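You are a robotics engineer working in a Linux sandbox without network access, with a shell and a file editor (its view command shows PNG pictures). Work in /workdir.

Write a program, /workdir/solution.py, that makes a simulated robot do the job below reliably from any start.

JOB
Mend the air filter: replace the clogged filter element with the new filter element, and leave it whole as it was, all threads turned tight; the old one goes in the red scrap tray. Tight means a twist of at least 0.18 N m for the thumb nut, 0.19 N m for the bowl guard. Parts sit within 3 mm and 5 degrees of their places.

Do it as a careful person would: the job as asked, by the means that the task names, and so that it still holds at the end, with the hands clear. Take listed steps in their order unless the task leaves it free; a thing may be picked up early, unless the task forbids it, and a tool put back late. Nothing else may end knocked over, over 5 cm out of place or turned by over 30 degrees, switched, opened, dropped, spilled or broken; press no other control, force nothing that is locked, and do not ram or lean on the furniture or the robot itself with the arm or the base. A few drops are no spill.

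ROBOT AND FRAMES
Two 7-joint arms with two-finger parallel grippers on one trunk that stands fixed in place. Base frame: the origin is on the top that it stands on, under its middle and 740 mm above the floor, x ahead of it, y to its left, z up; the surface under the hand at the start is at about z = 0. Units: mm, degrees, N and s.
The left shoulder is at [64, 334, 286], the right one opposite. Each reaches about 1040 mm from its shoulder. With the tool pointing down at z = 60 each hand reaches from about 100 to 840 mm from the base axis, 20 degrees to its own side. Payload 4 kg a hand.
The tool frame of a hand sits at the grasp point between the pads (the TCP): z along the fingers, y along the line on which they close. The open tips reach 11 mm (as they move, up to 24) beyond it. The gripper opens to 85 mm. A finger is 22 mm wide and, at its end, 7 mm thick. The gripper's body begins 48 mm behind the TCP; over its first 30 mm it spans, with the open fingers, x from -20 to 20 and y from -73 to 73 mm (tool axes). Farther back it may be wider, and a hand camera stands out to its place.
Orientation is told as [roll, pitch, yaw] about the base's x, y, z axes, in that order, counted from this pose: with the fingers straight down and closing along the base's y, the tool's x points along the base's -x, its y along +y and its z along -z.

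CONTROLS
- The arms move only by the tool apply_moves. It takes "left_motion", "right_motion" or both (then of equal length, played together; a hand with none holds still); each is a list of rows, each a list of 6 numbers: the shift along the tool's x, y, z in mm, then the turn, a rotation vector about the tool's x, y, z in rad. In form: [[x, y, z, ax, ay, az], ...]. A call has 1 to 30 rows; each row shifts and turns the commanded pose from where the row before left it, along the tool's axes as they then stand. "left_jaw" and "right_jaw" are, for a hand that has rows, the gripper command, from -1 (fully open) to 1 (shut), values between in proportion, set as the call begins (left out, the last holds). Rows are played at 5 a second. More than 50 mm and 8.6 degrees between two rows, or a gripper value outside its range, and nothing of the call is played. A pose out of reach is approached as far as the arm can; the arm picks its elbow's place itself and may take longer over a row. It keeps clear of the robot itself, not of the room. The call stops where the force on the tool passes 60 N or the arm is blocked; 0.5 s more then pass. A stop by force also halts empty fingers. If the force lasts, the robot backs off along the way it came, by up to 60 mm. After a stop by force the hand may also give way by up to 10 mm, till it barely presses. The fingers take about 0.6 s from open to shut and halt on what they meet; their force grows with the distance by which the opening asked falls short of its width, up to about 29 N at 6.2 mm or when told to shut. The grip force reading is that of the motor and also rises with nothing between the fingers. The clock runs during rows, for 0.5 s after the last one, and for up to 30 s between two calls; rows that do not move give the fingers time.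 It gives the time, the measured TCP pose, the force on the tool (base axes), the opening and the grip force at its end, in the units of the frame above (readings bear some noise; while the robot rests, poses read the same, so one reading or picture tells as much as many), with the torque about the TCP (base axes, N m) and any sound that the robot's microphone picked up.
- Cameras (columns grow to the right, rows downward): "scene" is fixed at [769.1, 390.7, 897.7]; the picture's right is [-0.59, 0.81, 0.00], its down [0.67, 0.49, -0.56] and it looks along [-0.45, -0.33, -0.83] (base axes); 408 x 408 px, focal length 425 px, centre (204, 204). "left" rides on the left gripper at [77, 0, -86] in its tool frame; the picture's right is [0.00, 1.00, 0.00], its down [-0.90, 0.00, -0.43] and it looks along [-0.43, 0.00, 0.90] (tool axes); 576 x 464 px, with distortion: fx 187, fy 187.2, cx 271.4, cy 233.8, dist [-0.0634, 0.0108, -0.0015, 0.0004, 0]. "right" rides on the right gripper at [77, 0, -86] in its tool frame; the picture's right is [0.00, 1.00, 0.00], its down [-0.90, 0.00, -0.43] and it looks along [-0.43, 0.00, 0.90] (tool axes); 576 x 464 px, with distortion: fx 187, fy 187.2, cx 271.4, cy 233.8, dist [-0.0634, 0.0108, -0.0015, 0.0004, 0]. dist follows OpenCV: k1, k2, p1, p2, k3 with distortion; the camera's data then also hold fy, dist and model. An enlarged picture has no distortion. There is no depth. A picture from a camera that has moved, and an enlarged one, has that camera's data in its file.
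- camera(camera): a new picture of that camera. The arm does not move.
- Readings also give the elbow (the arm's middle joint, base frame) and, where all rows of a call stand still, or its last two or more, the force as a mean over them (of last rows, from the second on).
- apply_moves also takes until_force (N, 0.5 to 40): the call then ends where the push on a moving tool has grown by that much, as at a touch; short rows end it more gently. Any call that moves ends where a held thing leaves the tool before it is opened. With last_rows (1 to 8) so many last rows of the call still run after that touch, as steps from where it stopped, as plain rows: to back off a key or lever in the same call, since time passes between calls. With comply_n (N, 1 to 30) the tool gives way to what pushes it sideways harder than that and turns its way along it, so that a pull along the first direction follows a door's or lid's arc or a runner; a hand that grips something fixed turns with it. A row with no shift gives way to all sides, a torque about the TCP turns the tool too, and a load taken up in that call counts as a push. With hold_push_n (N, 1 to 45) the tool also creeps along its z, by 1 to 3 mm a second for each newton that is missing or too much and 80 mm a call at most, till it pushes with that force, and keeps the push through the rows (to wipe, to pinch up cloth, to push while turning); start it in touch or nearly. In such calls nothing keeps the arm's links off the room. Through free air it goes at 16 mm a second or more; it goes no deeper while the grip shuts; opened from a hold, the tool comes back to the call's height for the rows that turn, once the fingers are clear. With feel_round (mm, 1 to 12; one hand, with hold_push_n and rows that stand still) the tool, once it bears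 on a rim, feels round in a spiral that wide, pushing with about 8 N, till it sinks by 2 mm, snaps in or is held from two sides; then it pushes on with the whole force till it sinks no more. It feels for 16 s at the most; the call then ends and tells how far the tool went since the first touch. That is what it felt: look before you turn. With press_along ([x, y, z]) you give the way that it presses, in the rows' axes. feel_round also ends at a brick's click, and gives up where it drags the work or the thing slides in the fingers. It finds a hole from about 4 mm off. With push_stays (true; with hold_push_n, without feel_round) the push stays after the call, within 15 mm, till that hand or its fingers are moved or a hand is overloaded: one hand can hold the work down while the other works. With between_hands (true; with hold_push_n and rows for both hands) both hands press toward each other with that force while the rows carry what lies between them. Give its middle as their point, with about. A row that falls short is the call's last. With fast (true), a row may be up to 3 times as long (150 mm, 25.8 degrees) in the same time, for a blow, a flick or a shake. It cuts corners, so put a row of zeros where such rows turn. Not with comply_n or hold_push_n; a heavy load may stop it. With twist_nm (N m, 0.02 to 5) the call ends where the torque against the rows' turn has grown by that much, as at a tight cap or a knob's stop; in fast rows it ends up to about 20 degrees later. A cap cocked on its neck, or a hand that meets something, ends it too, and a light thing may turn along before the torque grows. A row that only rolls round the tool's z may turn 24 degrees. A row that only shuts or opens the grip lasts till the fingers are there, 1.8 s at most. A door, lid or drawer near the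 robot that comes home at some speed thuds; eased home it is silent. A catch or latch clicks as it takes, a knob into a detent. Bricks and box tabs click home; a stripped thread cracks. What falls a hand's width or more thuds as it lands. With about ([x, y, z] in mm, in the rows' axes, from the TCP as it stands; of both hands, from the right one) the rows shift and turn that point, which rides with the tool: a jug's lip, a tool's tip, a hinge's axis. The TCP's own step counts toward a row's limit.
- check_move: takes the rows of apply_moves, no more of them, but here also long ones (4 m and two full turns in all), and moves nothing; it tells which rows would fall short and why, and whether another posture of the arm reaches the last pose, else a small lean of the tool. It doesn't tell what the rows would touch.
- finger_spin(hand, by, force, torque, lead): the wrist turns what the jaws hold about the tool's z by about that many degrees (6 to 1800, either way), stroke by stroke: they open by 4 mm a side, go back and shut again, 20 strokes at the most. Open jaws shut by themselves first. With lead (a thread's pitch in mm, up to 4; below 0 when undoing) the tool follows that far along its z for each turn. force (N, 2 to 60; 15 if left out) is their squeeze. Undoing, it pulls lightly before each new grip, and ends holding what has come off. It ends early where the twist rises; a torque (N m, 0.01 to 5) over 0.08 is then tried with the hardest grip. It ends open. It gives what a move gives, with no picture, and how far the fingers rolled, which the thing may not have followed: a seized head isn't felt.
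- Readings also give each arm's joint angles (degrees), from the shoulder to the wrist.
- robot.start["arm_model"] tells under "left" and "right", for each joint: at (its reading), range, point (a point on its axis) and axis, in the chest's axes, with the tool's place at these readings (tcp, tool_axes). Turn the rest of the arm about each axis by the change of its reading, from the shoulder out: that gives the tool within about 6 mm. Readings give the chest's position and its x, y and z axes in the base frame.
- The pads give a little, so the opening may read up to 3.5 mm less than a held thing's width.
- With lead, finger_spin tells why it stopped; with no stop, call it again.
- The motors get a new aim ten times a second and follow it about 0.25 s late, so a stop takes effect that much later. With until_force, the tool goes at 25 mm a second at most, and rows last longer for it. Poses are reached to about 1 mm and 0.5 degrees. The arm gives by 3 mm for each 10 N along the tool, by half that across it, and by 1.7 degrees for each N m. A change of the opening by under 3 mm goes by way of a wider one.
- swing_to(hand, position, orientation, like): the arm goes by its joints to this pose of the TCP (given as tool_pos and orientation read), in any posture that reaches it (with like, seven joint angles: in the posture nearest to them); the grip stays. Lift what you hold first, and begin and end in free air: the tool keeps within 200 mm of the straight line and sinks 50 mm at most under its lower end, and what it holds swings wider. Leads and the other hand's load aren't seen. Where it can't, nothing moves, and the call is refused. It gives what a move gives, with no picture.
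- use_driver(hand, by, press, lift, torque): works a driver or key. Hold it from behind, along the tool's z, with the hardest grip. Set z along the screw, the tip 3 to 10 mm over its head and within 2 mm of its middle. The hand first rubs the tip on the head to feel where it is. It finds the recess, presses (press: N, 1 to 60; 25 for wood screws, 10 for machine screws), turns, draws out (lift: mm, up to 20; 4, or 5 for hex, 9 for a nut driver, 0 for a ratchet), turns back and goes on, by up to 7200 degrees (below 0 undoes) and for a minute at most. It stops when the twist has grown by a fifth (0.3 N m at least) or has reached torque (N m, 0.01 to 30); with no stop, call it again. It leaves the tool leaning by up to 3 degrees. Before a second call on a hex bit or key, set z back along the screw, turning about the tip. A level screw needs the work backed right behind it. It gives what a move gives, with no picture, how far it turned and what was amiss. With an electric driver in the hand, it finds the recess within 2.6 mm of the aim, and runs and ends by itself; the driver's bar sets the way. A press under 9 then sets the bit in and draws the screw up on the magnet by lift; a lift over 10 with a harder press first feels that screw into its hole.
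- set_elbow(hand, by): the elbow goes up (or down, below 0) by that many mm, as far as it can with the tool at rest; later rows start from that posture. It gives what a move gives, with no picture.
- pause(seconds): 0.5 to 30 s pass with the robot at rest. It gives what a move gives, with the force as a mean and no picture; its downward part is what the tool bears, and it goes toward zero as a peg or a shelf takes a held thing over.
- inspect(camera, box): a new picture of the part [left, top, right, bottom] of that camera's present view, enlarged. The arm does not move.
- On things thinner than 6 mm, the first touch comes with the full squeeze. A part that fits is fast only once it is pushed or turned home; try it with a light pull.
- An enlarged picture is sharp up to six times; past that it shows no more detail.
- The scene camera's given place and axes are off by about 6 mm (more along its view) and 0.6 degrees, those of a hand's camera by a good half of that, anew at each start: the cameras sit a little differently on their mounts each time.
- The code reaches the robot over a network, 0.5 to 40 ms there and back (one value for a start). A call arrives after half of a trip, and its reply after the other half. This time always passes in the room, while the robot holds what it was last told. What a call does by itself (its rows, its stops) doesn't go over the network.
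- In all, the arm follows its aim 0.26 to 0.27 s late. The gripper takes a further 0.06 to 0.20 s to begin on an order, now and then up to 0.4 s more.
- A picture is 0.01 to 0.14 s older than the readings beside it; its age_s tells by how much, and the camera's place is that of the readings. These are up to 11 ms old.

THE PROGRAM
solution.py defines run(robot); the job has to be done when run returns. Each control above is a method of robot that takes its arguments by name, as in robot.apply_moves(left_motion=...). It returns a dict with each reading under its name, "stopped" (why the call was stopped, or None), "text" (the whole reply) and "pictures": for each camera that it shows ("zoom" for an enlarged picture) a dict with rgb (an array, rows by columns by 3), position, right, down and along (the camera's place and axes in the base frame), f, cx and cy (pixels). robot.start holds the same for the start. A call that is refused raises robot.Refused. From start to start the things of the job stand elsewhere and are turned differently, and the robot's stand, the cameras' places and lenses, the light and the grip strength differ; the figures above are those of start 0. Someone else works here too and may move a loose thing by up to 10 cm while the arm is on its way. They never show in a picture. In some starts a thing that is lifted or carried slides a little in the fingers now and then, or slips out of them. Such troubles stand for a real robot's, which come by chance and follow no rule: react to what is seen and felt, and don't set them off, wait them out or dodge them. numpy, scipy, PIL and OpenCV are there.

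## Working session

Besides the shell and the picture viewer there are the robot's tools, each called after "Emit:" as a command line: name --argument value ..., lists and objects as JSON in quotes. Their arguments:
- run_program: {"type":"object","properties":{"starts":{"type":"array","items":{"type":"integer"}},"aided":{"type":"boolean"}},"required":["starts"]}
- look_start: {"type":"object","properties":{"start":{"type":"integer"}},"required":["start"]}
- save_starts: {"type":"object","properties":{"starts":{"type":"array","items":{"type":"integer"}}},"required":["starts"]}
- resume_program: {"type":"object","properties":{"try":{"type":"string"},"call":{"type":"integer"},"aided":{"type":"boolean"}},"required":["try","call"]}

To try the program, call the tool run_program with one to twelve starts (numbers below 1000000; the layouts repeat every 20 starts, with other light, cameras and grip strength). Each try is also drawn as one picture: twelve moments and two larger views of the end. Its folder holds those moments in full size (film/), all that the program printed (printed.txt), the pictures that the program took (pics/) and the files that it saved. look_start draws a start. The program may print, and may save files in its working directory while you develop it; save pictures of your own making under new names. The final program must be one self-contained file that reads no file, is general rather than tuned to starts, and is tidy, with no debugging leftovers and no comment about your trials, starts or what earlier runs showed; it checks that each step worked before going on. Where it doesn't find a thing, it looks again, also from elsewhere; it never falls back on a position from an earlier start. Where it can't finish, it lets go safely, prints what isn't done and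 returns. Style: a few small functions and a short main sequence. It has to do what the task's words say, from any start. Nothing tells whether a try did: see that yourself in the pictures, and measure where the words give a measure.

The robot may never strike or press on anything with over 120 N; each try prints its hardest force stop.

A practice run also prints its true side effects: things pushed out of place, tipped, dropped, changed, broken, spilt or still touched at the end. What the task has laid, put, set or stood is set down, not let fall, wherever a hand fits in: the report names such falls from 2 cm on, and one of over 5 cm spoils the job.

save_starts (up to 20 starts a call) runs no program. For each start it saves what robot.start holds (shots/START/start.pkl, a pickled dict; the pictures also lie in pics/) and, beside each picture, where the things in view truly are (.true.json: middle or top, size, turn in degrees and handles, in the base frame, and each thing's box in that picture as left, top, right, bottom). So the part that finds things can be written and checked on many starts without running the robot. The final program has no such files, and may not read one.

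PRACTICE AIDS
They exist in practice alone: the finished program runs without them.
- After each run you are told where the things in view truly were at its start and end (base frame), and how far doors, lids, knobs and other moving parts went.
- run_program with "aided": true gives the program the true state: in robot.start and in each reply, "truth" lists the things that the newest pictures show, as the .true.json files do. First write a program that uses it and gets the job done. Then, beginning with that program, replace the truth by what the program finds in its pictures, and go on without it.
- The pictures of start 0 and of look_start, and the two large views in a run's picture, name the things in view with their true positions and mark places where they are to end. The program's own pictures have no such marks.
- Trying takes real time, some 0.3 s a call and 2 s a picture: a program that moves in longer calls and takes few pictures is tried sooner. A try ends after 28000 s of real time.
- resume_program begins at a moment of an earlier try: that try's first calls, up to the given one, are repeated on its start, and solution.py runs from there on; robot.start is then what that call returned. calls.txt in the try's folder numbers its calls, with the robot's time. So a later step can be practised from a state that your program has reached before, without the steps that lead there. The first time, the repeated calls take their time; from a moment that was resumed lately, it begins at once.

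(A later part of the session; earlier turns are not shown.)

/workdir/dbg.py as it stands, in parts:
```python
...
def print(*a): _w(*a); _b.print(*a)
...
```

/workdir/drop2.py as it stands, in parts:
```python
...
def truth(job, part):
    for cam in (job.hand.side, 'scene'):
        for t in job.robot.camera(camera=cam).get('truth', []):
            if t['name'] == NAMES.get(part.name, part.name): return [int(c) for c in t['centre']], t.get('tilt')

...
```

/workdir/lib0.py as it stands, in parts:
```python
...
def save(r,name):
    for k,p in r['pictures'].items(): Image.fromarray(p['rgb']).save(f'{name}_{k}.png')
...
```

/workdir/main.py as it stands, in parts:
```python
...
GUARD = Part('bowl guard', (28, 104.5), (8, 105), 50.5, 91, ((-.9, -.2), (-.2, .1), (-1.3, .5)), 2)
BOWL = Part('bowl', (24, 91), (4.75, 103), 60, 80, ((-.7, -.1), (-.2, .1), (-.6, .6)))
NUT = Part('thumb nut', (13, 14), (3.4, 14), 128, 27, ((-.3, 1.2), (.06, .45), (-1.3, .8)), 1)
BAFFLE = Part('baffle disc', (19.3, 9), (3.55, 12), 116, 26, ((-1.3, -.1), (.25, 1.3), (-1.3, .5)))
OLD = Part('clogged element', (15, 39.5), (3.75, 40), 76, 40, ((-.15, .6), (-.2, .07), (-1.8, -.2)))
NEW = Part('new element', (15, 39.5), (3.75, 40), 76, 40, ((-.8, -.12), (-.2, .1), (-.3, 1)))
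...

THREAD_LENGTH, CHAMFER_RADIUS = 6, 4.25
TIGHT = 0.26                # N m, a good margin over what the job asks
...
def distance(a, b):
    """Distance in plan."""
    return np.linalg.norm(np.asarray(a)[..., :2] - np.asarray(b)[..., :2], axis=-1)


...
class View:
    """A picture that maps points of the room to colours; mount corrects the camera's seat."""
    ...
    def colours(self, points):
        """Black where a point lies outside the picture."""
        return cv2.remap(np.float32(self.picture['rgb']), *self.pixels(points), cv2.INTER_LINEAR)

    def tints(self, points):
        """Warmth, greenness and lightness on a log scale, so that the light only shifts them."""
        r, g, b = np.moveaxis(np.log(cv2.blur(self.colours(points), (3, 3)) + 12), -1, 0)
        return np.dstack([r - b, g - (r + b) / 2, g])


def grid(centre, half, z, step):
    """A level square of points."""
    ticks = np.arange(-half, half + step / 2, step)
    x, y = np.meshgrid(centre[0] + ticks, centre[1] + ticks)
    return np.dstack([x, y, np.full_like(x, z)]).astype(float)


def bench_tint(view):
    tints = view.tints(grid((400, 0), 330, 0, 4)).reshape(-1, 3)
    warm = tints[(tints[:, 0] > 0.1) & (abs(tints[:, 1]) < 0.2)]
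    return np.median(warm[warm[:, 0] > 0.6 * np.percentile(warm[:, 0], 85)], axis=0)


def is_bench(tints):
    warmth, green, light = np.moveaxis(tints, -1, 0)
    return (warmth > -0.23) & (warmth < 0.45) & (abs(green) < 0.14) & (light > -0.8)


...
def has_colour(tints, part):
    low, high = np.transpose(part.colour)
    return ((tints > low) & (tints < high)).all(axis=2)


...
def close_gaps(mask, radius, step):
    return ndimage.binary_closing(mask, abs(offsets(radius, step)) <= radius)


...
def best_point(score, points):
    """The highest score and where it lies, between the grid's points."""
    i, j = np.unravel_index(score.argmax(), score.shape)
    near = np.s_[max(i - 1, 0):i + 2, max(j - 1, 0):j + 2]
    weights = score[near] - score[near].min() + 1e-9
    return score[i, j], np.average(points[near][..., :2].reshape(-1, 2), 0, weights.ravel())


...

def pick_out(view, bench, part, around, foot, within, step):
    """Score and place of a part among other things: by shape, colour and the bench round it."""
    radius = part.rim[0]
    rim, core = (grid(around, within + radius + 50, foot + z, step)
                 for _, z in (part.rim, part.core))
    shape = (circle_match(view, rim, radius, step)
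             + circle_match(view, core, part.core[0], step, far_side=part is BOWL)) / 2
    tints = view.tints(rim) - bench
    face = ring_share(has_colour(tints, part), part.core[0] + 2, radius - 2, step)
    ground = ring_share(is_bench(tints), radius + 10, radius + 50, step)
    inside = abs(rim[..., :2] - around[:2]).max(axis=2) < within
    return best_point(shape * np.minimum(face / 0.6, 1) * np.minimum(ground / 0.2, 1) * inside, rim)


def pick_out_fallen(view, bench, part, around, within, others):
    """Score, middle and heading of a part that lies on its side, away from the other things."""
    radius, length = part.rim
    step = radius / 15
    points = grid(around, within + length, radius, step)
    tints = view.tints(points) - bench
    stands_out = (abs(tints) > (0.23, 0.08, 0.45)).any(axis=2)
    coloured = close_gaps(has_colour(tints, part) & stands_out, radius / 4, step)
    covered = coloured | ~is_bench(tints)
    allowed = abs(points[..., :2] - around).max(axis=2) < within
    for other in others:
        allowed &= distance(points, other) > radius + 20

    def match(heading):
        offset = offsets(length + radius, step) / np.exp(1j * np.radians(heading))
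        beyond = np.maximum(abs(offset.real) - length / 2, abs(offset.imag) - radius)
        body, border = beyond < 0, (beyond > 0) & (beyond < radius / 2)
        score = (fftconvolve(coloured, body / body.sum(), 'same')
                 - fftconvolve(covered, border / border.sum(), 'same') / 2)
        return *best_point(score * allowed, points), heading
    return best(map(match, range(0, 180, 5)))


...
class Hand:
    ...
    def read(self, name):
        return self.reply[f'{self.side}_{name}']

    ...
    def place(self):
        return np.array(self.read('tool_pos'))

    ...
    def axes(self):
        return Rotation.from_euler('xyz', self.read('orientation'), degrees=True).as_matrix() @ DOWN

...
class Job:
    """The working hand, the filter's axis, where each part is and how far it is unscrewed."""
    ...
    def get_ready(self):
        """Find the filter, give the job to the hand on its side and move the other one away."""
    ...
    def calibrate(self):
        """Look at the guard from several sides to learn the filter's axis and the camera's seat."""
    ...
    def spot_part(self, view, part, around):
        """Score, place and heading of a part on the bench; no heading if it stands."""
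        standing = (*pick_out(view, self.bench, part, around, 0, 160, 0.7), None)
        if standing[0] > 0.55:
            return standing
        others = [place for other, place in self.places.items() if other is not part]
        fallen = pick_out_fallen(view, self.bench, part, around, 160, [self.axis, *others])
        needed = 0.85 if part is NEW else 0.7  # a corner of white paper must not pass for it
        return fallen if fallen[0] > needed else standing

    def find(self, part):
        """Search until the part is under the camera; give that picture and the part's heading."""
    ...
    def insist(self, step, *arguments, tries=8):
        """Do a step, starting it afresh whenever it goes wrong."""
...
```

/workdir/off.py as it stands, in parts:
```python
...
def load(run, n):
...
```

View /workdir/v/z177.png

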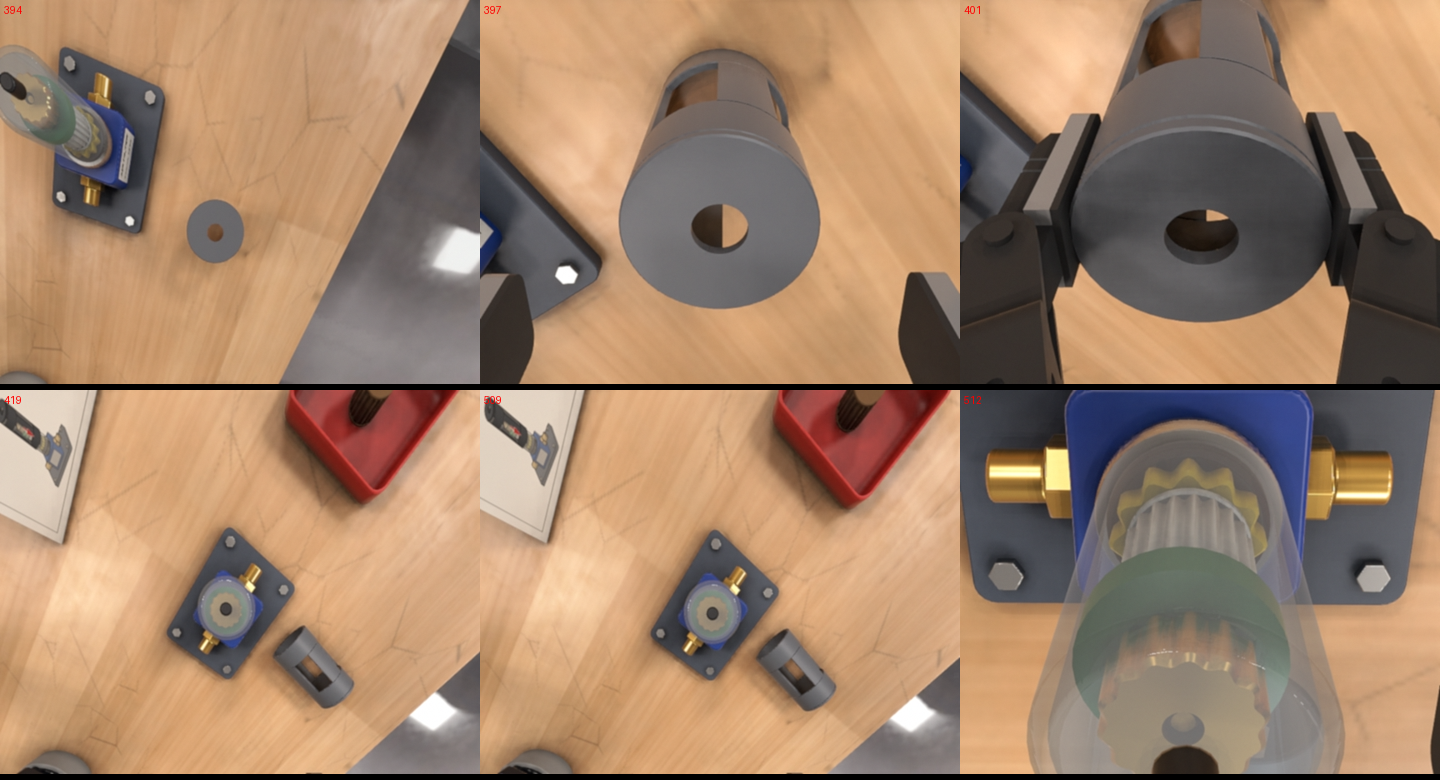

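```bash
cd /workdir && cat > cross.py <<'E'
import json, glob, re, numpy as np, main as M
from PIL import Image
def loadpic(f):
    p=json.load(open(f)); p={k:(np.array(v) if isinstance(v,list) else v) for k,v in p.items()}
    p['rgb']=np.array(Image.open(f[:-4]+'png').convert('RGB')); return p
def centre(v,z):
    r=v.axes[:,2]; return (v.place+r*(z-v.place[2])/r[2])[:2]
if __name__=='__main__':
    run='runs/058_start177'
    bench=M.bench_tint(M.View(loadpic(sorted(glob.glob(run+'/pics/*_right.json'))[1])))
    for n in (419,438,509):
        v=M.View(loadpic(f'{run}/pics/{n}_zoom.json')); c=centre(v,0)
        print(n,c.round(),M.pick_out(v,bench,M.GUARD,c,0,160,.7),M.pick_out_fallen(v,bench,M.GUARD,c,160,[np.array([390,-85])]))
    v=M.View(loadpic(f'{run}/pics/419_zoom.json')); c=np.array([400,-200.])
    pts=M.grid(c,130,28,28/15); t=v.tints(pts)-bench
    so=(abs(t)>(0.23,0.08,0.45)).any(axis=2); col=M.close_gaps(M.has_colour(t,M.GUARD)&so,7,28/15)
    W=np.hstack([np.uint8(v.colours(pts)),np.dstack([np.uint8(col*255)]*3),np.dstack([np.uint8((col|~M.is_bench(t))*255)]*3)])
    Image.fromarray(W).resize((W.shape[1]*3,W.shape[0]*3)).save('v/m177.png')
E
python cross.py; python - <<'E'
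# what each part's search makes of the other things, in search pictures of whole tries
import glob, re, json, numpy as np, main as M, cross as C
from multiprocessing import Pool
parts=dict(guard=M.GUARD,bowl=M.BOWL,nut=M.NUT,baffle=M.BAFFLE,old=M.OLD,new=M.NEW)
def one(run):
    text=open(run+'/log.txt').read(); L=text.split('\n')
    mount,axis,_=json.loads(re.findall(r'fit_mount \[\] (.*)',text)[-1]); mount=np.array(mount); axis=np.array(axis)
    bench=np.array(re.findall(r'bench_tint \[\] \[(.*)\]',text)[int(axis[1]<0)].split(),float)
    zs=sorted(glob.glob(run+'/pics/*_zoom.json')); k=-1; out=[]
    for i,l in enumerate(L):
        if ' inspect ' in l:
            k+=1
            if 'find/zoom' in l:
                name=re.search(r"\['(.*)'\]",L[i+1])[1]; s,spot=json.loads(L[i+1].split('] ',1)[1])
                if s<.55: continue
                v=M.View(C.loadpic(zs[k]),mount)
                for key,p in parts.items():
                    if p.name!=name: out.append((key,name,round(float(M.pick_out(v,bench,p,np.array(spot),0,25,.7)[0]),2)))
    return out
with Pool(4) as P: R=sum(P.map(one,sorted(glob.glob('runs/043_*')+glob.glob('runs/039_*'))),[])
from collections import defaultdict
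d=defaultdict(list)
for a,b,s in R: d[a,b].append(s)
print({k:max(v) for k,v in d.items() if max(v)>.25})
E
```

```text
419 [ 242. -201.] (np.float64(0.616426339685622), array([388.97355824, -81.70302636])) (np.float64(0.8110439214194902), array([ 400.42627903, -222.46640411]), 85)
438 [ 245. -196.] (np.float64(0.6195482833696888), array([387.82255428, -82.57480565])) (np.float64(0.8082580723228581), array([ 401.85533842, -217.63232341]), 85)
509 [ 243. -198.] (np.float64(0.6126979339982201), array([388.76144519, -82.80382155])) (np.float64(0.8202532132928725), array([ 400.94389027, -221.9198138 ]), 85)
{('bowl', 'new element'): 0.37, ('new', 'bowl'): 0.44, ('new', 'thumb nut'): 0.5, ('bowl', 'bowl guard'): 0.4, ('new', 'bowl guard'): 0.29}
```

View /workdir/v/m177.png

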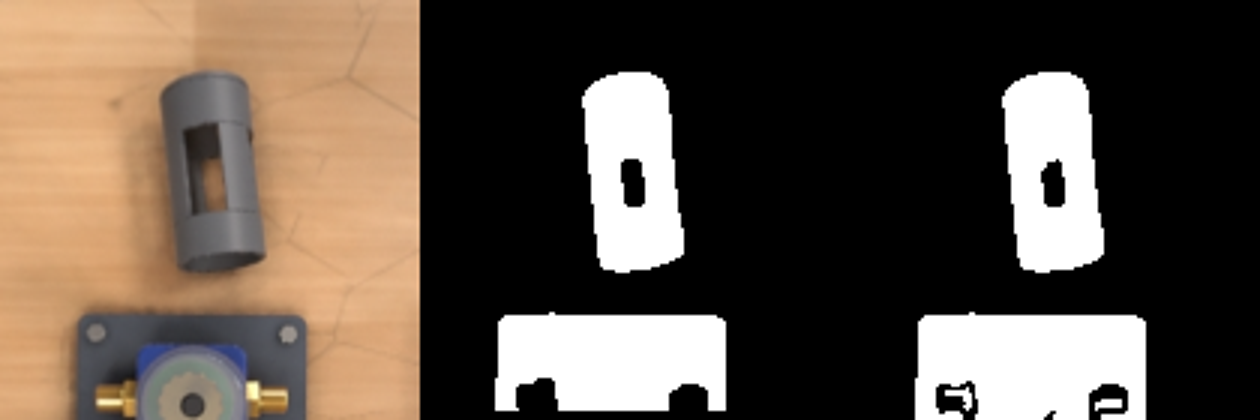

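```bash
cd /workdir && python - <<'E'
s=open('main.py').read()
def rep(a,b):
    global s
    assert s.count(a)==1,a
    s=s.replace(a,b)
rep('''def pick_out(view, bench, part, around, foot, within, step):
''','''def search_area(points, around, within, part, others):
    """Which of the points lie in a square and leave the part room beside the other things."""
    area = abs(points[..., :2] - around).max(axis=2) < within
    for other in others:
        area &= distance(points, other) > part.rim[0] + 20
    return area


def pick_out(view, bench, part, around, foot, within, step, others=()):
''')
rep('''    inside = abs(rim[..., :2] - around[:2]).max(axis=2) < within
    return best_point(shape * np.minimum(face / 0.6, 1) * np.minimum(ground / 0.2, 1) * inside, rim)
''','''    area = search_area(rim, around, within, part, others)
    return best_point(shape * np.minimum(face / 0.6, 1) * np.minimum(ground / 0.2, 1) * area, rim)
''')
rep('''    coloured = close_gaps(has_colour(tints, part) & stands_out, radius / 4, step)
    covered = coloured | ~is_bench(tints)
    allowed = abs(points[..., :2] - around).max(axis=2) < within
    for other in others:
        allowed &= distance(points, other) > radius + 20
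''','''    coloured = ndimage.binary_fill_holes(
        close_gaps(has_colour(tints, part) & stands_out, radius / 4, step))
    covered = coloured | ~is_bench(tints)
    area = search_area(points, around, within, part, others)
''')
rep("best_point(score * allowed, points)","best_point(score * area, points)")
rep("pick_out(view, self.bench, part, around, 0, 160, 0.7), None)","pick_out(view, self.bench, part, around, 0, 160, 0.7, [self.axis]), None)")
open('main.py','w').write(s)
E
awk 'length>100' main.py; cat drop2.py; cat > recheck.py <<'E'
# old against new search on all logged search pictures
import glob, re, json, sys, numpy as np, main as M, cross as C, importlib.util
from multiprocessing import Pool
sp=importlib.util.spec_from_file_location('O','old/main_v10.py'); O=importlib.util.module_from_spec(sp); sp.loader.exec_module(O)
def one(run):
    text=open(run+'/log.txt').read(); L=text.split('\n')
    ms=re.findall(r'fit_mount \[\] (.*)',text)
    if not ms: return []
    mount,axis,_=json.loads(ms[-1]); mount=np.array(mount); axis=np.array(axis)
    bench=np.array(re.findall(r'bench_tint \[\] \[(.*)\]',text)[int(axis[1]<0)].split(),float)
    zs=sorted(glob.glob(run+'/pics/*_zoom.json')); k=-1; out=[]
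    for i,l in enumerate(L):
        if ' inspect ' in l:
            k+=1
            if 'find/zoom' in l and 'pick_out_fallen' in L[i+2]:
                name=re.search(r"\['(.*)'\]",L[i+1])[1]; s,spot,h=json.loads(L[i+2].split('] ',1)[1])
                if s<.4: continue
                p=[x for x in (M.GUARD,M.BOWL,M.NUT,M.BAFFLE,M.OLD,M.NEW) if x.name==name][0]
                v=M.View(C.loadpic(zs[k]),mount)
                a,b=(X.pick_out_fallen(v,bench,p,np.array(spot),40,[axis]) for X in (O,M))
                out.append((name,round(float(a[0]),2),round(float(b[0]),2),round(float(M.distance(a[1],b[1])),1),run[5:]))
    return out
with Pool(4) as P: R=sum(P.map(one,sorted(glob.glob('runs/04[0-2]_*')+glob.glob('runs/03[4-5]_*'))),[])
print(len(R)); print([r for r in sorted(R) if abs(r[1]-r[2])>.015 or r[3]>2])
E
python recheck.py
```

```text
NAMES = {'new element': 'new filter element', 'bowl': 'clear filter bowl', 'clogged element': 'clogged filter element'}
def truth(job, part):
    for cam in (job.hand.side, 'scene'):
        for t in job.robot.camera(camera=cam).get('truth', []):
            if t['name'] == NAMES.get(part.name, part.name): return [int(c) for c in t['centre']], t.get('tilt')

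def drop(job, part, rng):
    hand = job.hand
    job.take(part)
    spot, top, kind = hand.aim[:2].copy(), CARRY_Z + part.grip, rng.uniform()
    if kind < 0.35:
        hand.rise_to(rng.uniform(part.grip + 60, top))
    else:
        goal = job.axis + [0, hand.sign * 100 * (kind < 0.65)]
        hand.travel(spot + rng.uniform(0.1, 1) * (goal - spot), top)
    at = hand.place.round()
    try: hand.play([], jaw=2 * part.rim[0] + 6, rest=1)
    except Trouble: pass
    hand.load = None
    hand.rise_to(max(hand.aim[2], 260))
    job.robot.pause(seconds=3)
    print('DROP', part.name, 'at', at, '->', truth(job, part))

def run(robot):
    rng = np.random.default_rng(int(robot.start['pictures']['left']['rgb'].sum()) % 100000)
    job = Job(robot); job.robot = robot
    job.get_ready(); job.calibrate()
    for part in COVERS: job.insist(job.take_off, part)
    job.insist(job.scrap, OLD)
    pool = [NUT, NUT, BAFFLE, BAFFLE, NEW, NEW, GUARD, BOWL]
    for i in rng.permutation(8)[:6]:
        part = pool[i]
        if part not in job.places: continue
        try:
            job.insist(drop, job, part, rng, tries=2)
            job.insist(job.take_off, part, tries=3)
            print('  OK', truth(job, part))
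        except Trouble as t:
            print('  LOST', t, truth(job, part)); del job.places[part]
111
[('bowl guard', 0.65, 0.8, 0.0, '042_start105'), ('bowl guard', 0.66, 0.8, 0.0, '042_start115'), ('bowl guard', 0.66, 0.85, 1.6, '042_start105'), ('bowl guard', 0.69, 0.81, 1.8, '042_start115'), ('bowl guard', 0.69, 0.84, 0.0, '042_start105'), ('bowl guard', 0.7, 0.81, 0.0, '042_start115'), ('bowl guard', 0.7, 0.82, 1.8, '042_start115'), ('bowl guard', 0.71, 0.83, 0.0, '042_start115'), ('bowl guard', 0.72, 0.84, 0.0, '042_start115'), ('bowl guard', 0.72, 0.84, 0.0, '042_start115'), ('bowl guard', 0.72, 0.85, 0.0, '042_start113'), ('bowl guard', 0.72, 0.88, 1.9, '042_start118'), ('bowl guard', 0.73, 0.77, 0.0, '042_start110'), ('bowl guard', 0.73, 0.77, 1.2, '042_start118'), ('bowl guard', 0.78, 0.89, 0.0, '042_start118'), ('bowl guard', 0.78, 0.9, 0.0, '042_start110'), ('bowl guard', 0.79, 0.9, 0.0, '042_start110'), ('bowl guard', 0.79, 0.91, 0.0, '042_start110'), ('bowl guard', 0.81, 0.9, 0.0, '042_start118'), ('bowl guard', 0.9, 0.93, 0.0, '042_start100'), ('new element', 0.74, 0.74, 5.0, '042_start100'), ('thumb nut', 0.39, 0.54, 0.0, '042_start108')]
```

```bash
cd /workdir && cp main.py old/main_v11.py && sed '/^def run(robot):/,$d' drop2.py > drop3.py && cat >> drop3.py <<'E'
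def run(robot):
    rng = np.random.default_rng(int(robot.start['pictures']['left']['rgb'].sum()) % 100000)
    job = Job(robot); job.robot = robot
    job.get_ready(); job.calibrate()
    job.insist(job.take_off, GUARD)
    try:
        job.insist(drop, job, GUARD, rng, tries=2)
        job.insist(job.put_on, GUARD, tries=3)
        print('  OK', truth(job, GUARD))
    except Trouble as t:
        print('  LOST', t, truth(job, GUARD))
E
cat main.py drop3.py dbg.py > solution.py
```

```text
(no output)
```

Emit:
run_program --starts '[177,160,161,162,163,165,166,168,172,175]' --aided true

```text
start 177: the program ran to its end; ended at 357 s after 150 calls; force stops 0; side effects: none; picture: runs/059_start177/film.png
truly, at the start (base frame, mm): new filter element middle [312.0, 10.0, 20.0], turned 176.0 degrees; clear filter bowl middle [390.0, -85.0, 112.0], turned 0.0 degrees; bowl guard middle [390.0, -85.0, 103.0], turned 0.0 degrees; clogged filter element middle [390.0, -85.0, 96.0], turned 0.0 degrees; scrap top [625.0, -85.0, 4.0], turned 0.0 degrees; air filter leaflet middle [527.0, 242.0, 133.0], turned 7.0 degrees
truly, at the end (base frame, mm): new filter element middle [312.0, 10.0, 20.0], turned 176.0 degrees; clear filter bowl middle [390.0, -85.0, 112.0], turned 0.0 degrees; thumb nut middle [390.0, -85.0, 135.0], turned 0.0 degrees; bowl guard middle [390.0, -85.0, 103.0], turned 38.0 degrees; clogged filter element middle [390.0, -85.0, 96.0], turned 0.0 degrees; scrap top [625.0, -85.0, 4.0], turned 0.0 degrees; red scrap tray middle [625.0, -85.0, 18.0], turned 0.0 degrees; air filter leaflet middle [527.0, 242.0, 133.0], turned 7.0 degrees
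DROP bowl guard at [ 377. -202.  280.] -> ([325, -258, 28], 90)
  OK ([390, -85, 103], 0)

start 160: the program ran to its end; ended at 252 s after 116 calls; force stops 0; side effects: none; picture: runs/059_start160/film.png
truly, at the start (base frame, mm): swirl ring middle [360.0, 85.0, 71.0], turned 180.0 degrees; new filter element middle [592.0, 129.0, 20.0], turned -157.0 degrees; clear filter bowl middle [360.0, 85.0, 112.0], turned 180.0 degrees; bowl guard middle [360.0, 85.0, 103.0], turned 180.0 degrees; clogged filter element middle [360.0, 85.0, 96.0], turned 180.0 degrees; scrap top [125.0, 85.0, 4.0], turned 180.0 degrees; air filter leaflet middle [451.0, -183.0, 133.0], turned 173.0 degrees; red scrap tray middle [125.0, 85.0, 18.0], turned 180.0 degrees
truly, at the end (base frame, mm): swirl ring middle [360.0, 85.0, 71.0], turned 180.0 degrees; new filter element middle [592.0, 129.0, 20.0], turned -157.0 degrees; clear filter bowl middle [359.0, 85.0, 112.0], turned -179.0 degrees; thumb nut middle [360.0, 85.0, 135.0], turned 180.0 degrees; bowl guard middle [360.0, 85.0, 103.0], turned -173.0 degrees; clogged filter element middle [360.0, 85.0, 96.0], turned 180.0 degrees; scrap top [125.0, 85.0, 4.0], turned 180.0 degrees; air filter leaflet middle [451.0, -183.0, 133.0], turned 173.0 degrees; red scrap tray middle [125.0, 85.0, 18.0], turned 180.0 degrees
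DROP bowl guard at [396. 172. 281.] -> ([397, 171, 52], 0)
  OK ([360, 85, 103], 0)

start 161: the program ran to its end; ended at 269 s after 118 calls; force stops 0; side effects: none; picture: runs/059_start161/film.png
truly, at the start (base frame, mm): swirl ring middle [410.0, 85.0, 71.0], turned 180.0 degrees; new filter element middle [514.0, 148.0, 20.0], turned -135.0 degrees; clear filter bowl middle [410.0, 85.0, 112.0], turned 180.0 degrees; bowl guard middle [410.0, 85.0, 103.0], turned 180.0 degrees; clogged filter element middle [410.0, 85.0, 96.0], turned 180.0 degrees; scrap top [175.0, 85.0, 4.0], turned 180.0 degrees; air filter leaflet middle [459.0, -184.0, 133.0], turned 172.0 degrees; red scrap tray middle [175.0, 85.0, 18.0], turned 180.0 degrees
truly, at the end (base frame, mm): swirl ring middle [410.0, 85.0, 71.0], turned 180.0 degrees; new filter element middle [514.0, 148.0, 20.0], turned -135.0 degrees; baffle disc middle [410.0, 85.0, 122.0], turned 180.0 degrees; clear filter bowl middle [410.0, 84.0, 112.0], turned -178.0 degrees; thumb nut middle [410.0, 85.0, 135.0], turned 180.0 degrees; bowl guard middle [410.0, 85.0, 103.0], turned -106.0 degrees; clogged filter element middle [410.0, 85.0, 96.0], turned 180.0 degrees; scrap top [175.0, 85.0, 4.0], turned 180.0 degrees; air filter leaflet middle [459.0, -184.0, 133.0], turned 172.0 degrees; red scrap tray middle [175.0, 85.0, 18.0], turned 180.0 degrees
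DROP bowl guard at [350. 225. 162.] -> ([350, 225, 52], 0)
  OK ([410, 85, 103], 0)

start 162: the program ran to its end; ended at 256 s after 117 calls; force stops 0; side effects: none; picture: runs/059_start162/film.png
truly, at the start (base frame, mm): new filter element middle [753.0, 27.0, 20.0], turned -36.0 degrees; clear filter bowl middle [460.0, 85.0, 112.0], turned 180.0 degrees; bowl guard middle [460.0, 85.0, 103.0], turned 180.0 degrees; scrap top [225.0, 85.0, 4.0], turned 180.0 degrees; air filter leaflet middle [471.0, -215.0, 133.0], turned 164.0 degrees; red scrap tray middle [225.0, 85.0, 18.0], turned 180.0 degrees
truly, at the end (base frame, mm): swirl ring middle [460.0, 85.0, 71.0], turned 180.0 degrees; new filter element middle [753.0, 27.0, 20.0], turned -36.0 degrees; baffle disc middle [460.0, 85.0, 122.0], turned 180.0 degrees; clear filter bowl middle [460.0, 84.0, 112.0], turned 180.0 degrees; thumb nut middle [460.0, 85.0, 135.0], turned 180.0 degrees; bowl guard middle [460.0, 85.0, 103.0], turned -74.0 degrees; clogged filter element middle [460.0, 85.0, 96.0], turned 180.0 degrees; scrap top [225.0, 85.0, 4.0], turned 180.0 degrees; red scrap tray middle [225.0, 85.0, 18.0], turned 180.0 degrees; air filter leaflet middle [471.0, -215.0, 133.0], turned 164.0 degrees
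DROP bowl guard at [390. 224. 172.] -> ([392, 224, 52], 0)
  OK ([460, 85, 103], 0)

start 163: the program ran to its end; ended at 323 s after 119 calls; force stops 0; side effects: af guard on the floor; picture: runs/059_start163/film.png
truly, at the start (base frame, mm): swirl ring middle [390.0, -85.0, 71.0], turned 0.0 degrees; new filter element middle [238.0, -51.0, 20.0], turned 165.0 degrees; clear filter bowl middle [390.0, -85.0, 112.0], turned 0.0 degrees; bowl guard middle [390.0, -85.0, 103.0], turned 0.0 degrees; clogged filter element middle [390.0, -85.0, 96.0], turned 0.0 degrees; scrap top [625.0, -85.0, 4.0], turned 0.0 degrees; air filter leaflet middle [405.0, 122.0, 133.0], turned 0.0 degrees; red scrap tray middle [625.0, -85.0, 18.0], turned 0.0 degrees
truly, at the end (base frame, mm): swirl ring middle [390.0, -85.0, 71.0], turned 0.0 degrees; new filter element middle [238.0, -51.0, 20.0], turned 165.0 degrees; baffle disc middle [390.0, -85.0, 122.0], turned 0.0 degrees; clear filter bowl middle [390.0, -85.0, 112.0], turned 1.0 degrees; thumb nut middle [390.0, -85.0, 135.0], turned 0.0 degrees; bowl guard middle [563.0, -721.0, -712.0], turned -157.0 degrees; clogged filter element middle [390.0, -85.0, 96.0], turned 0.0 degrees; scrap top [625.0, -85.0, 4.0], turned 0.0 degrees; air filter leaflet middle [405.0, 122.0, 133.0], turned 0.0 degrees; red scrap tray middle [625.0, -85.0, 18.0], turned 0.0 degrees
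DROP bowl guard at [ 364. -167.  280.] -> ([563, -721, -712], 90)
Trouble: something is in the way.
Trouble: something is in the way.
Trouble: something is in the way.
  LOST something is in the way ([563, -721, -712], 90)

start 165: the program ran to its end; ended at 268 s after 120 calls; force stops 0; side effects: none; picture: runs/059_start165/film.png
truly, at the start (base frame, mm): new filter element middle [272.0, -11.0, 20.0], turned -74.0 degrees; clear filter bowl middle [390.0, -85.0, 112.0], turned 0.0 degrees; bowl guard middle [390.0, -85.0, 103.0], turned 0.0 degrees; clogged filter element middle [390.0, -85.0, 96.0], turned 0.0 degrees; scrap top [625.0, -85.0, 4.0], turned 0.0 degrees; air filter leaflet middle [506.0, 203.0, 133.0], turned 10.0 degrees
truly, at the end (base frame, mm): new filter element middle [272.0, -11.0, 20.0], turned -74.0 degrees; clear filter bowl middle [390.0, -85.0, 112.0], turned -1.0 degrees; thumb nut middle [390.0, -85.0, 135.0], turned 0.0 degrees; bowl guard middle [390.0, -85.0, 103.0], turned -72.0 degrees; scrap top [625.0, -85.0, 4.0], turned 0.0 degrees; red scrap tray middle [625.0, -85.0, 18.0], turned 0.0 degrees; air filter leaflet middle [506.0, 203.0, 133.0], turned 10.0 degrees
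DROP bowl guard at [ 406. -122.  281.] -> ([401, -178, 52], 0)
  OK ([390, -85, 103], 0)

start 166: the program ran to its end; ended at 261 s after 118 calls; force stops 0; side effects: none; picture: runs/059_start166/film.png
truly, at the start (base frame, mm): new filter element middle [630.0, 171.0, 20.0], turned -171.0 degrees; clear filter bowl middle [410.0, 85.0, 112.0], turned 180.0 degrees; bowl guard middle [410.0, 85.0, 103.0], turned 180.0 degrees; scrap top [175.0, 85.0, 4.0], turned 180.0 degrees; air filter leaflet middle [436.0, -215.0, 133.0], turned 164.0 degrees
truly, at the end (base frame, mm): swirl ring middle [410.0, 85.0, 71.0], turned 180.0 degrees; new filter element middle [630.0, 171.0, 20.0], turned -171.0 degrees; clear filter bowl middle [410.0, 86.0, 112.0], turned 179.0 degrees; thumb nut middle [410.0, 85.0, 135.0], turned 180.0 degrees; bowl guard middle [410.0, 85.0, 103.0], turned -108.0 degrees; clogged filter element middle [410.0, 85.0, 96.0], turned 180.0 degrees; scrap top [175.0, 85.0, 4.0], turned 180.0 degrees; red scrap tray middle [175.0, 85.0, 18.0], turned 180.0 degrees; air filter leaflet middle [436.0, -215.0, 133.0], turned 164.0 degrees
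DROP bowl guard at [378. 173. 281.] -> ([377, 171, 52], 0)
  OK ([410, 85, 103], 0)

start 168: the program ran to its end; ended at 283 s after 101 calls; force stops 0; side effects: none; picture: runs/059_start168/film.png
truly, at the start (base frame, mm): new filter element middle [127.0, 41.0, 20.0], turned -35.0 degrees; clear filter bowl middle [390.0, -85.0, 112.0], turned 0.0 degrees; bowl guard middle [390.0, -85.0, 103.0], turned 0.0 degrees; scrap top [625.0, -85.0, 4.0], turned 0.0 degrees; air filter leaflet middle [485.0, 156.0, 133.0], turned 10.0 degrees
truly, at the end (base frame, mm): swirl ring middle [390.0, -85.0, 71.0], turned 0.0 degrees; new filter element middle [127.0, 41.0, 20.0], turned -35.0 degrees; baffle disc middle [390.0, -85.0, 122.0], turned 0.0 degrees; clear filter bowl middle [391.0, -85.0, 112.0], turned 0.0 degrees; thumb nut middle [390.0, -85.0, 135.0], turned 0.0 degrees; bowl guard middle [563.0, -231.0, 28.0], turned 171.0 degrees; clogged filter element middle [390.0, -85.0, 96.0], turned 0.0 degrees; scrap top [625.0, -85.0, 4.0], turned 0.0 degrees; air filter leaflet middle [485.0, 156.0, 133.0], turned 10.0 degrees; red scrap tray middle [625.0, -85.0, 18.0], turned 0.0 degrees
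DROP bowl guard at [ 377. -137.  281.] -> ([563, -231, 28], 90)
Trouble: the top of the fallen bowl guard is not to be made out.
Trouble: the top of the fallen bowl guard is not to be made out.
Trouble: the top of the fallen bowl guard is not to be made out.
  LOST the top of the fallen bowl guard is not to be made out ([563, -231, 28], 90)

start 172: the program ran to its end; ended at 350 s after 153 calls; force stops 0; side effects: none; picture: runs/059_start172/film.png
truly, at the start (base frame, mm): swirl ring middle [390.0, -85.0, 71.0], turned 0.0 degrees; new filter element middle [353.0, -7.0, 20.0], turned -55.0 degrees; clear filter bowl middle [390.0, -85.0, 112.0], turned 0.0 degrees; bowl guard middle [390.0, -85.0, 103.0], turned 0.0 degrees; clogged filter element middle [390.0, -85.0, 96.0], turned 0.0 degrees; scrap top [625.0, -85.0, 4.0], turned 0.0 degrees; air filter leaflet middle [505.0, 206.0, 133.0], turned 1.0 degrees; red scrap tray middle [625.0, -85.0, 18.0], turned 0.0 degrees
truly, at the end (base frame, mm): swirl ring middle [390.0, -85.0, 71.0], turned 0.0 degrees; new filter element middle [353.0, -7.0, 20.0], turned -55.0 degrees; clear filter bowl middle [390.0, -85.0, 112.0], turned 0.0 degrees; thumb nut middle [390.0, -85.0, 135.0], turned 0.0 degrees; bowl guard middle [390.0, -85.0, 103.0], turned 32.0 degrees; clogged filter element middle [390.0, -85.0, 96.0], turned 0.0 degrees; scrap top [625.0, -85.0, 4.0], turned 0.0 degrees; red scrap tray middle [625.0, -85.0, 18.0], turned 0.0 degrees; air filter leaflet middle [505.0, 206.0, 133.0], turned 1.0 degrees
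DROP bowl guard at [ 417. -201.  281.] -> ([370, -262, 28], 90)
  OK ([390, -85, 103], 0)

start 175: the program ran to its end; ended at 354 s after 154 calls; force stops 0; side effects: none; picture: runs/059_start175/film.png
truly, at the start (base frame, mm): swirl ring middle [410.0, 85.0, 71.0], turned 180.0 degrees; new filter element middle [368.0, 230.0, 20.0], turned 76.0 degrees; clear filter bowl middle [410.0, 85.0, 112.0], turned 180.0 degrees; bowl guard middle [410.0, 85.0, 103.0], turned 180.0 degrees; clogged filter element middle [410.0, 85.0, 96.0], turned 180.0 degrees; scrap top [175.0, 85.0, 4.0], turned 180.0 degrees; air filter leaflet middle [339.0, -220.0, 133.0], turned 178.0 degrees; red scrap tray middle [175.0, 85.0, 18.0], turned 180.0 degrees
truly, at the end (base frame, mm): swirl ring middle [410.0, 85.0, 71.0], turned 180.0 degrees; new filter element middle [368.0, 230.0, 20.0], turned 76.0 degrees; baffle disc middle [410.0, 85.0, 122.0], turned 180.0 degrees; clear filter bowl middle [410.0, 85.0, 112.0], turned 180.0 degrees; thumb nut middle [410.0, 85.0, 135.0], turned 180.0 degrees; bowl guard middle [410.0, 85.0, 103.0], turned -176.0 degrees; clogged filter element middle [410.0, 85.0, 96.0], turned 180.0 degrees; scrap top [175.0, 85.0, 4.0], turned 180.0 degrees; red scrap tray middle [175.0, 85.0, 18.0], turned 180.0 degrees; air filter leaflet middle [339.0, -220.0, 133.0], turned 178.0 degrees
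DROP bowl guard at [468. 218. 281.] -> ([519, 140, 28], 90)
  OK ([410, 85, 103], 0)
```

```bash
cd /workdir && cp main.py solution.py
```

```text
(no output)
```

```bash
cd /workdir && for s in 163 168; do echo == $s; sed -n '/^DROP/,$p' runs/059_start$s/log.txt | grep -E "^   >|Trouble|stand_up.*feel_to|pick_up.*feel_to" | head -14 | cut -c1-210; done; python - <<'E'
from PIL import Image, ImageDraw
import glob
sel=sorted(glob.glob('runs/059_start163/pics/*_zoom.png'))[-2:]+sorted(glob.glob('runs/059_start163/film/*'))[-2:-1]+sorted(glob.glob('runs/059_start168/pics/*_zoom.png'))[-3:]
W=Image.new('RGB',(3*480,2*390))
for i,f in enumerate(sel):
    t=Image.open(f).convert('RGB'); t.thumbnail((480,390)); ImageDraw.Draw(t).text((4,4),f[9:],fill='red')
    W.paste(t,((i%3)*480,(i//3)*390))
W.save('v/z059.png')
E
```

```text
== 163
   > pick_out ['bowl guard'] [0.25, [343.66, -103.04]]
   > pick_out_fallen ['bowl guard'] [0.71, [335.55, -89.8], 90]
   > pick_out ['bowl guard'] [0.29, [282.96, 24.37]]
   > pick_out_fallen ['bowl guard'] [0.73, [335.21, -85.5], 90]
75 192.7 make_ready/stand_up/travel/feel_to 30 [334.2, -138.7, 73.6] e [-1.0, -0.5, 0.6] [0.2, -0.1, 90.2] j7 -121.8 F [0.8, 0.4, 0.4] M 0.0 el 660.7 gf 0.1 op 76.4  
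   > sight_end ['bowl guard'] 0.3022611844558965
79 210.1 make_ready/stand_up/travel/feel_to 30 [334.1, -33.1, 73.6] e [-1.1, -0.4, 0.6] [0.0, -0.2, -90.3] j7 49.0 F [0.0, -0.6, -0.7] M -0.03 el 640.6 gf 0.2 op 76.4  
   > sight_end ['bowl guard'] 0.43604332757139974
83 218.2 make_ready/stand_up/travel/feel_to 30 [334.8, -53.1, 121.8] e [-0.4, 1.1, 82.8] [0.6, -0.2, -90.0] j7 38.7 F [-0.3, 0.0, 1.1] M 0.03 el 665.8 gf 0.0 op 76.4 the force on the tool changed by as much as 
Trouble: something is in the way.
   > pick_out ['bowl guard'] [0.29, [282.92, 25.12]]
   > pick_out_fallen ['bowl guard'] [0.71, [246.27, 46.17], 0]
   > pick_out ['bowl guard'] [0.36, [268.12, 51.03]]
   > pick_out_fallen ['bowl guard'] [0.8, [335.52, -78.33], 90]
== 168
   > pick_out ['bowl guard'] [0.26, [522.48, -197.78]]
   > pick_out_fallen ['bowl guard'] [0.76, [339.32, -88.3], 90]
   > pick_out ['bowl guard'] [0.3, [360.97, 34.99]]
   > pick_out_fallen ['bowl guard'] [0.78, [338.97, -85.86], 90]
74 189.9 make_ready/stand_up/travel/feel_to 30 [338.9, -139.0, 73.5] e [-0.1, -0.4, 0.5] [0.1, -0.2, 90.0] j7 -117.7 F [0.5, 0.4, -0.3] M 0.01 el 659.3 gf 0.0 op 76.2  
   > sight_end ['bowl guard'] 0.2929617408744164
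78 207.2 make_ready/stand_up/travel/feel_to 30 [338.8, -33.7, 73.4] e [-0.2, -0.6, 0.4] [-0.2, -0.1, -90.1] j7 50.5 F [-0.1, -0.6, -0.2] M 0.0 el 641.8 gf 0.0 op 76.2  
   > sight_end ['bowl guard'] 0.306856120720612
Trouble: the top of the fallen bowl guard is not to be made out.
   > pick_out ['bowl guard'] [0.29, [360.8, 35.21]]
   > pick_out_fallen ['bowl guard'] [0.78, [338.63, -87.14], 90]
84 227.2 make_ready/stand_up/travel/feel_to 30 [337.9, -139.9, 73.9] e [-0.7, -0.0, 0.9] [0.2, 0.0, 90.1] j7 -117.5 F [0.2, -0.7, 0.3] M 0.01 el 660.1 gf 0.1 op 76.2  
   > sight_end ['bowl guard'] 0.2957865496565658
88 244.5 make_ready/stand_up/travel/feel_to 30 [339.1, -34.4, 72.7] e [0.5, -0.0, -0.3] [-0.2, -0.2, -90.0] j7 50.0 F [-0.8, 0.5, 0.4] M -0.02 el 637.4 gf 0.1 op 76.2  
```

View /workdir/v/z059.png

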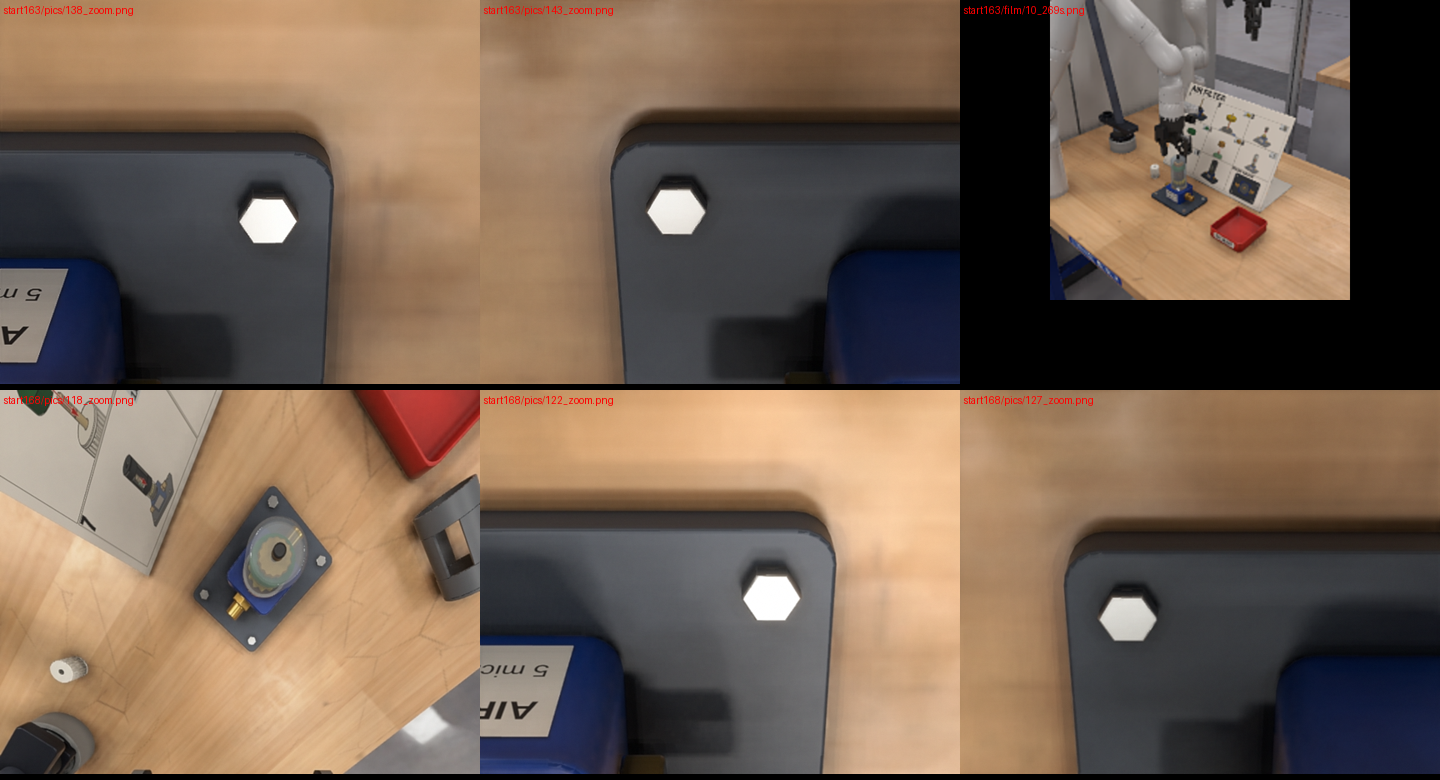

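```bash
cd /workdir && python - <<'E'
s=open('main.py').read()
def rep(a,b):
    global s
    assert s.count(a)==1,a
    s=s.replace(a,b)
rep('''    """Which of the points lie in a square and leave the part room beside the other things."""
    area = abs(points[..., :2] - around).max(axis=2) < within
    for other in others:
        area &= distance(points, other) > part.rim[0] + 20
''','''    """Which points lie in a square and leave the part room beside others (place, radius)."""
    area = abs(points[..., :2] - around).max(axis=2) < within
    for place, radius in others:
        area &= distance(points, place) > part.rim[0] + radius
''')
rep('''        standing = (*pick_out(view, self.bench, part, around, 0, 160, 0.7, [self.axis]), None)
''','''        stack, plate = (self.axis, BOWL.rim[0]), (self.axis, PLATE_HALF_WIDTH)
        standing = (*pick_out(view, self.bench, part, around, 0, 160, 0.7, [stack]), None)
''')
rep('''        others = [place for other, place in self.places.items() if other is not part]
        fallen = pick_out_fallen(view, self.bench, part, around, 160, [self.axis, *others])
''','''        others = [(at, other.rim[0]) for other, at in self.places.items() if other is not part]
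        fallen = pick_out_fallen(view, self.bench, part, around, 160, [plate, *others])
''')
rep("THREAD_LENGTH, CHAMFER_RADIUS = 6, 4.25","THREAD_LENGTH, CHAMFER_RADIUS, PLATE_HALF_WIDTH = 6, 4.25, 50")
open('main.py','w').write(s)
E
awk 'length>100' main.py; cat > absent.py <<'E'


def run(robot):
    job = Job(robot); job.get_ready(); job.calibrate()
    job.find(NEW)
    for part in (GUARD, BOWL, NUT, BAFFLE, OLD):
        try:
            _, heading = job.find(part)
            print('FALSE', part.name, job.places[part].round(), heading)
            job.places[part] = job.axis
        except Trouble as t:
            if 'not to be seen' not in str(t): print(part.name, t)
E
cat main.py absent.py dbg.py > solution.py
```

```text
(no output)
```

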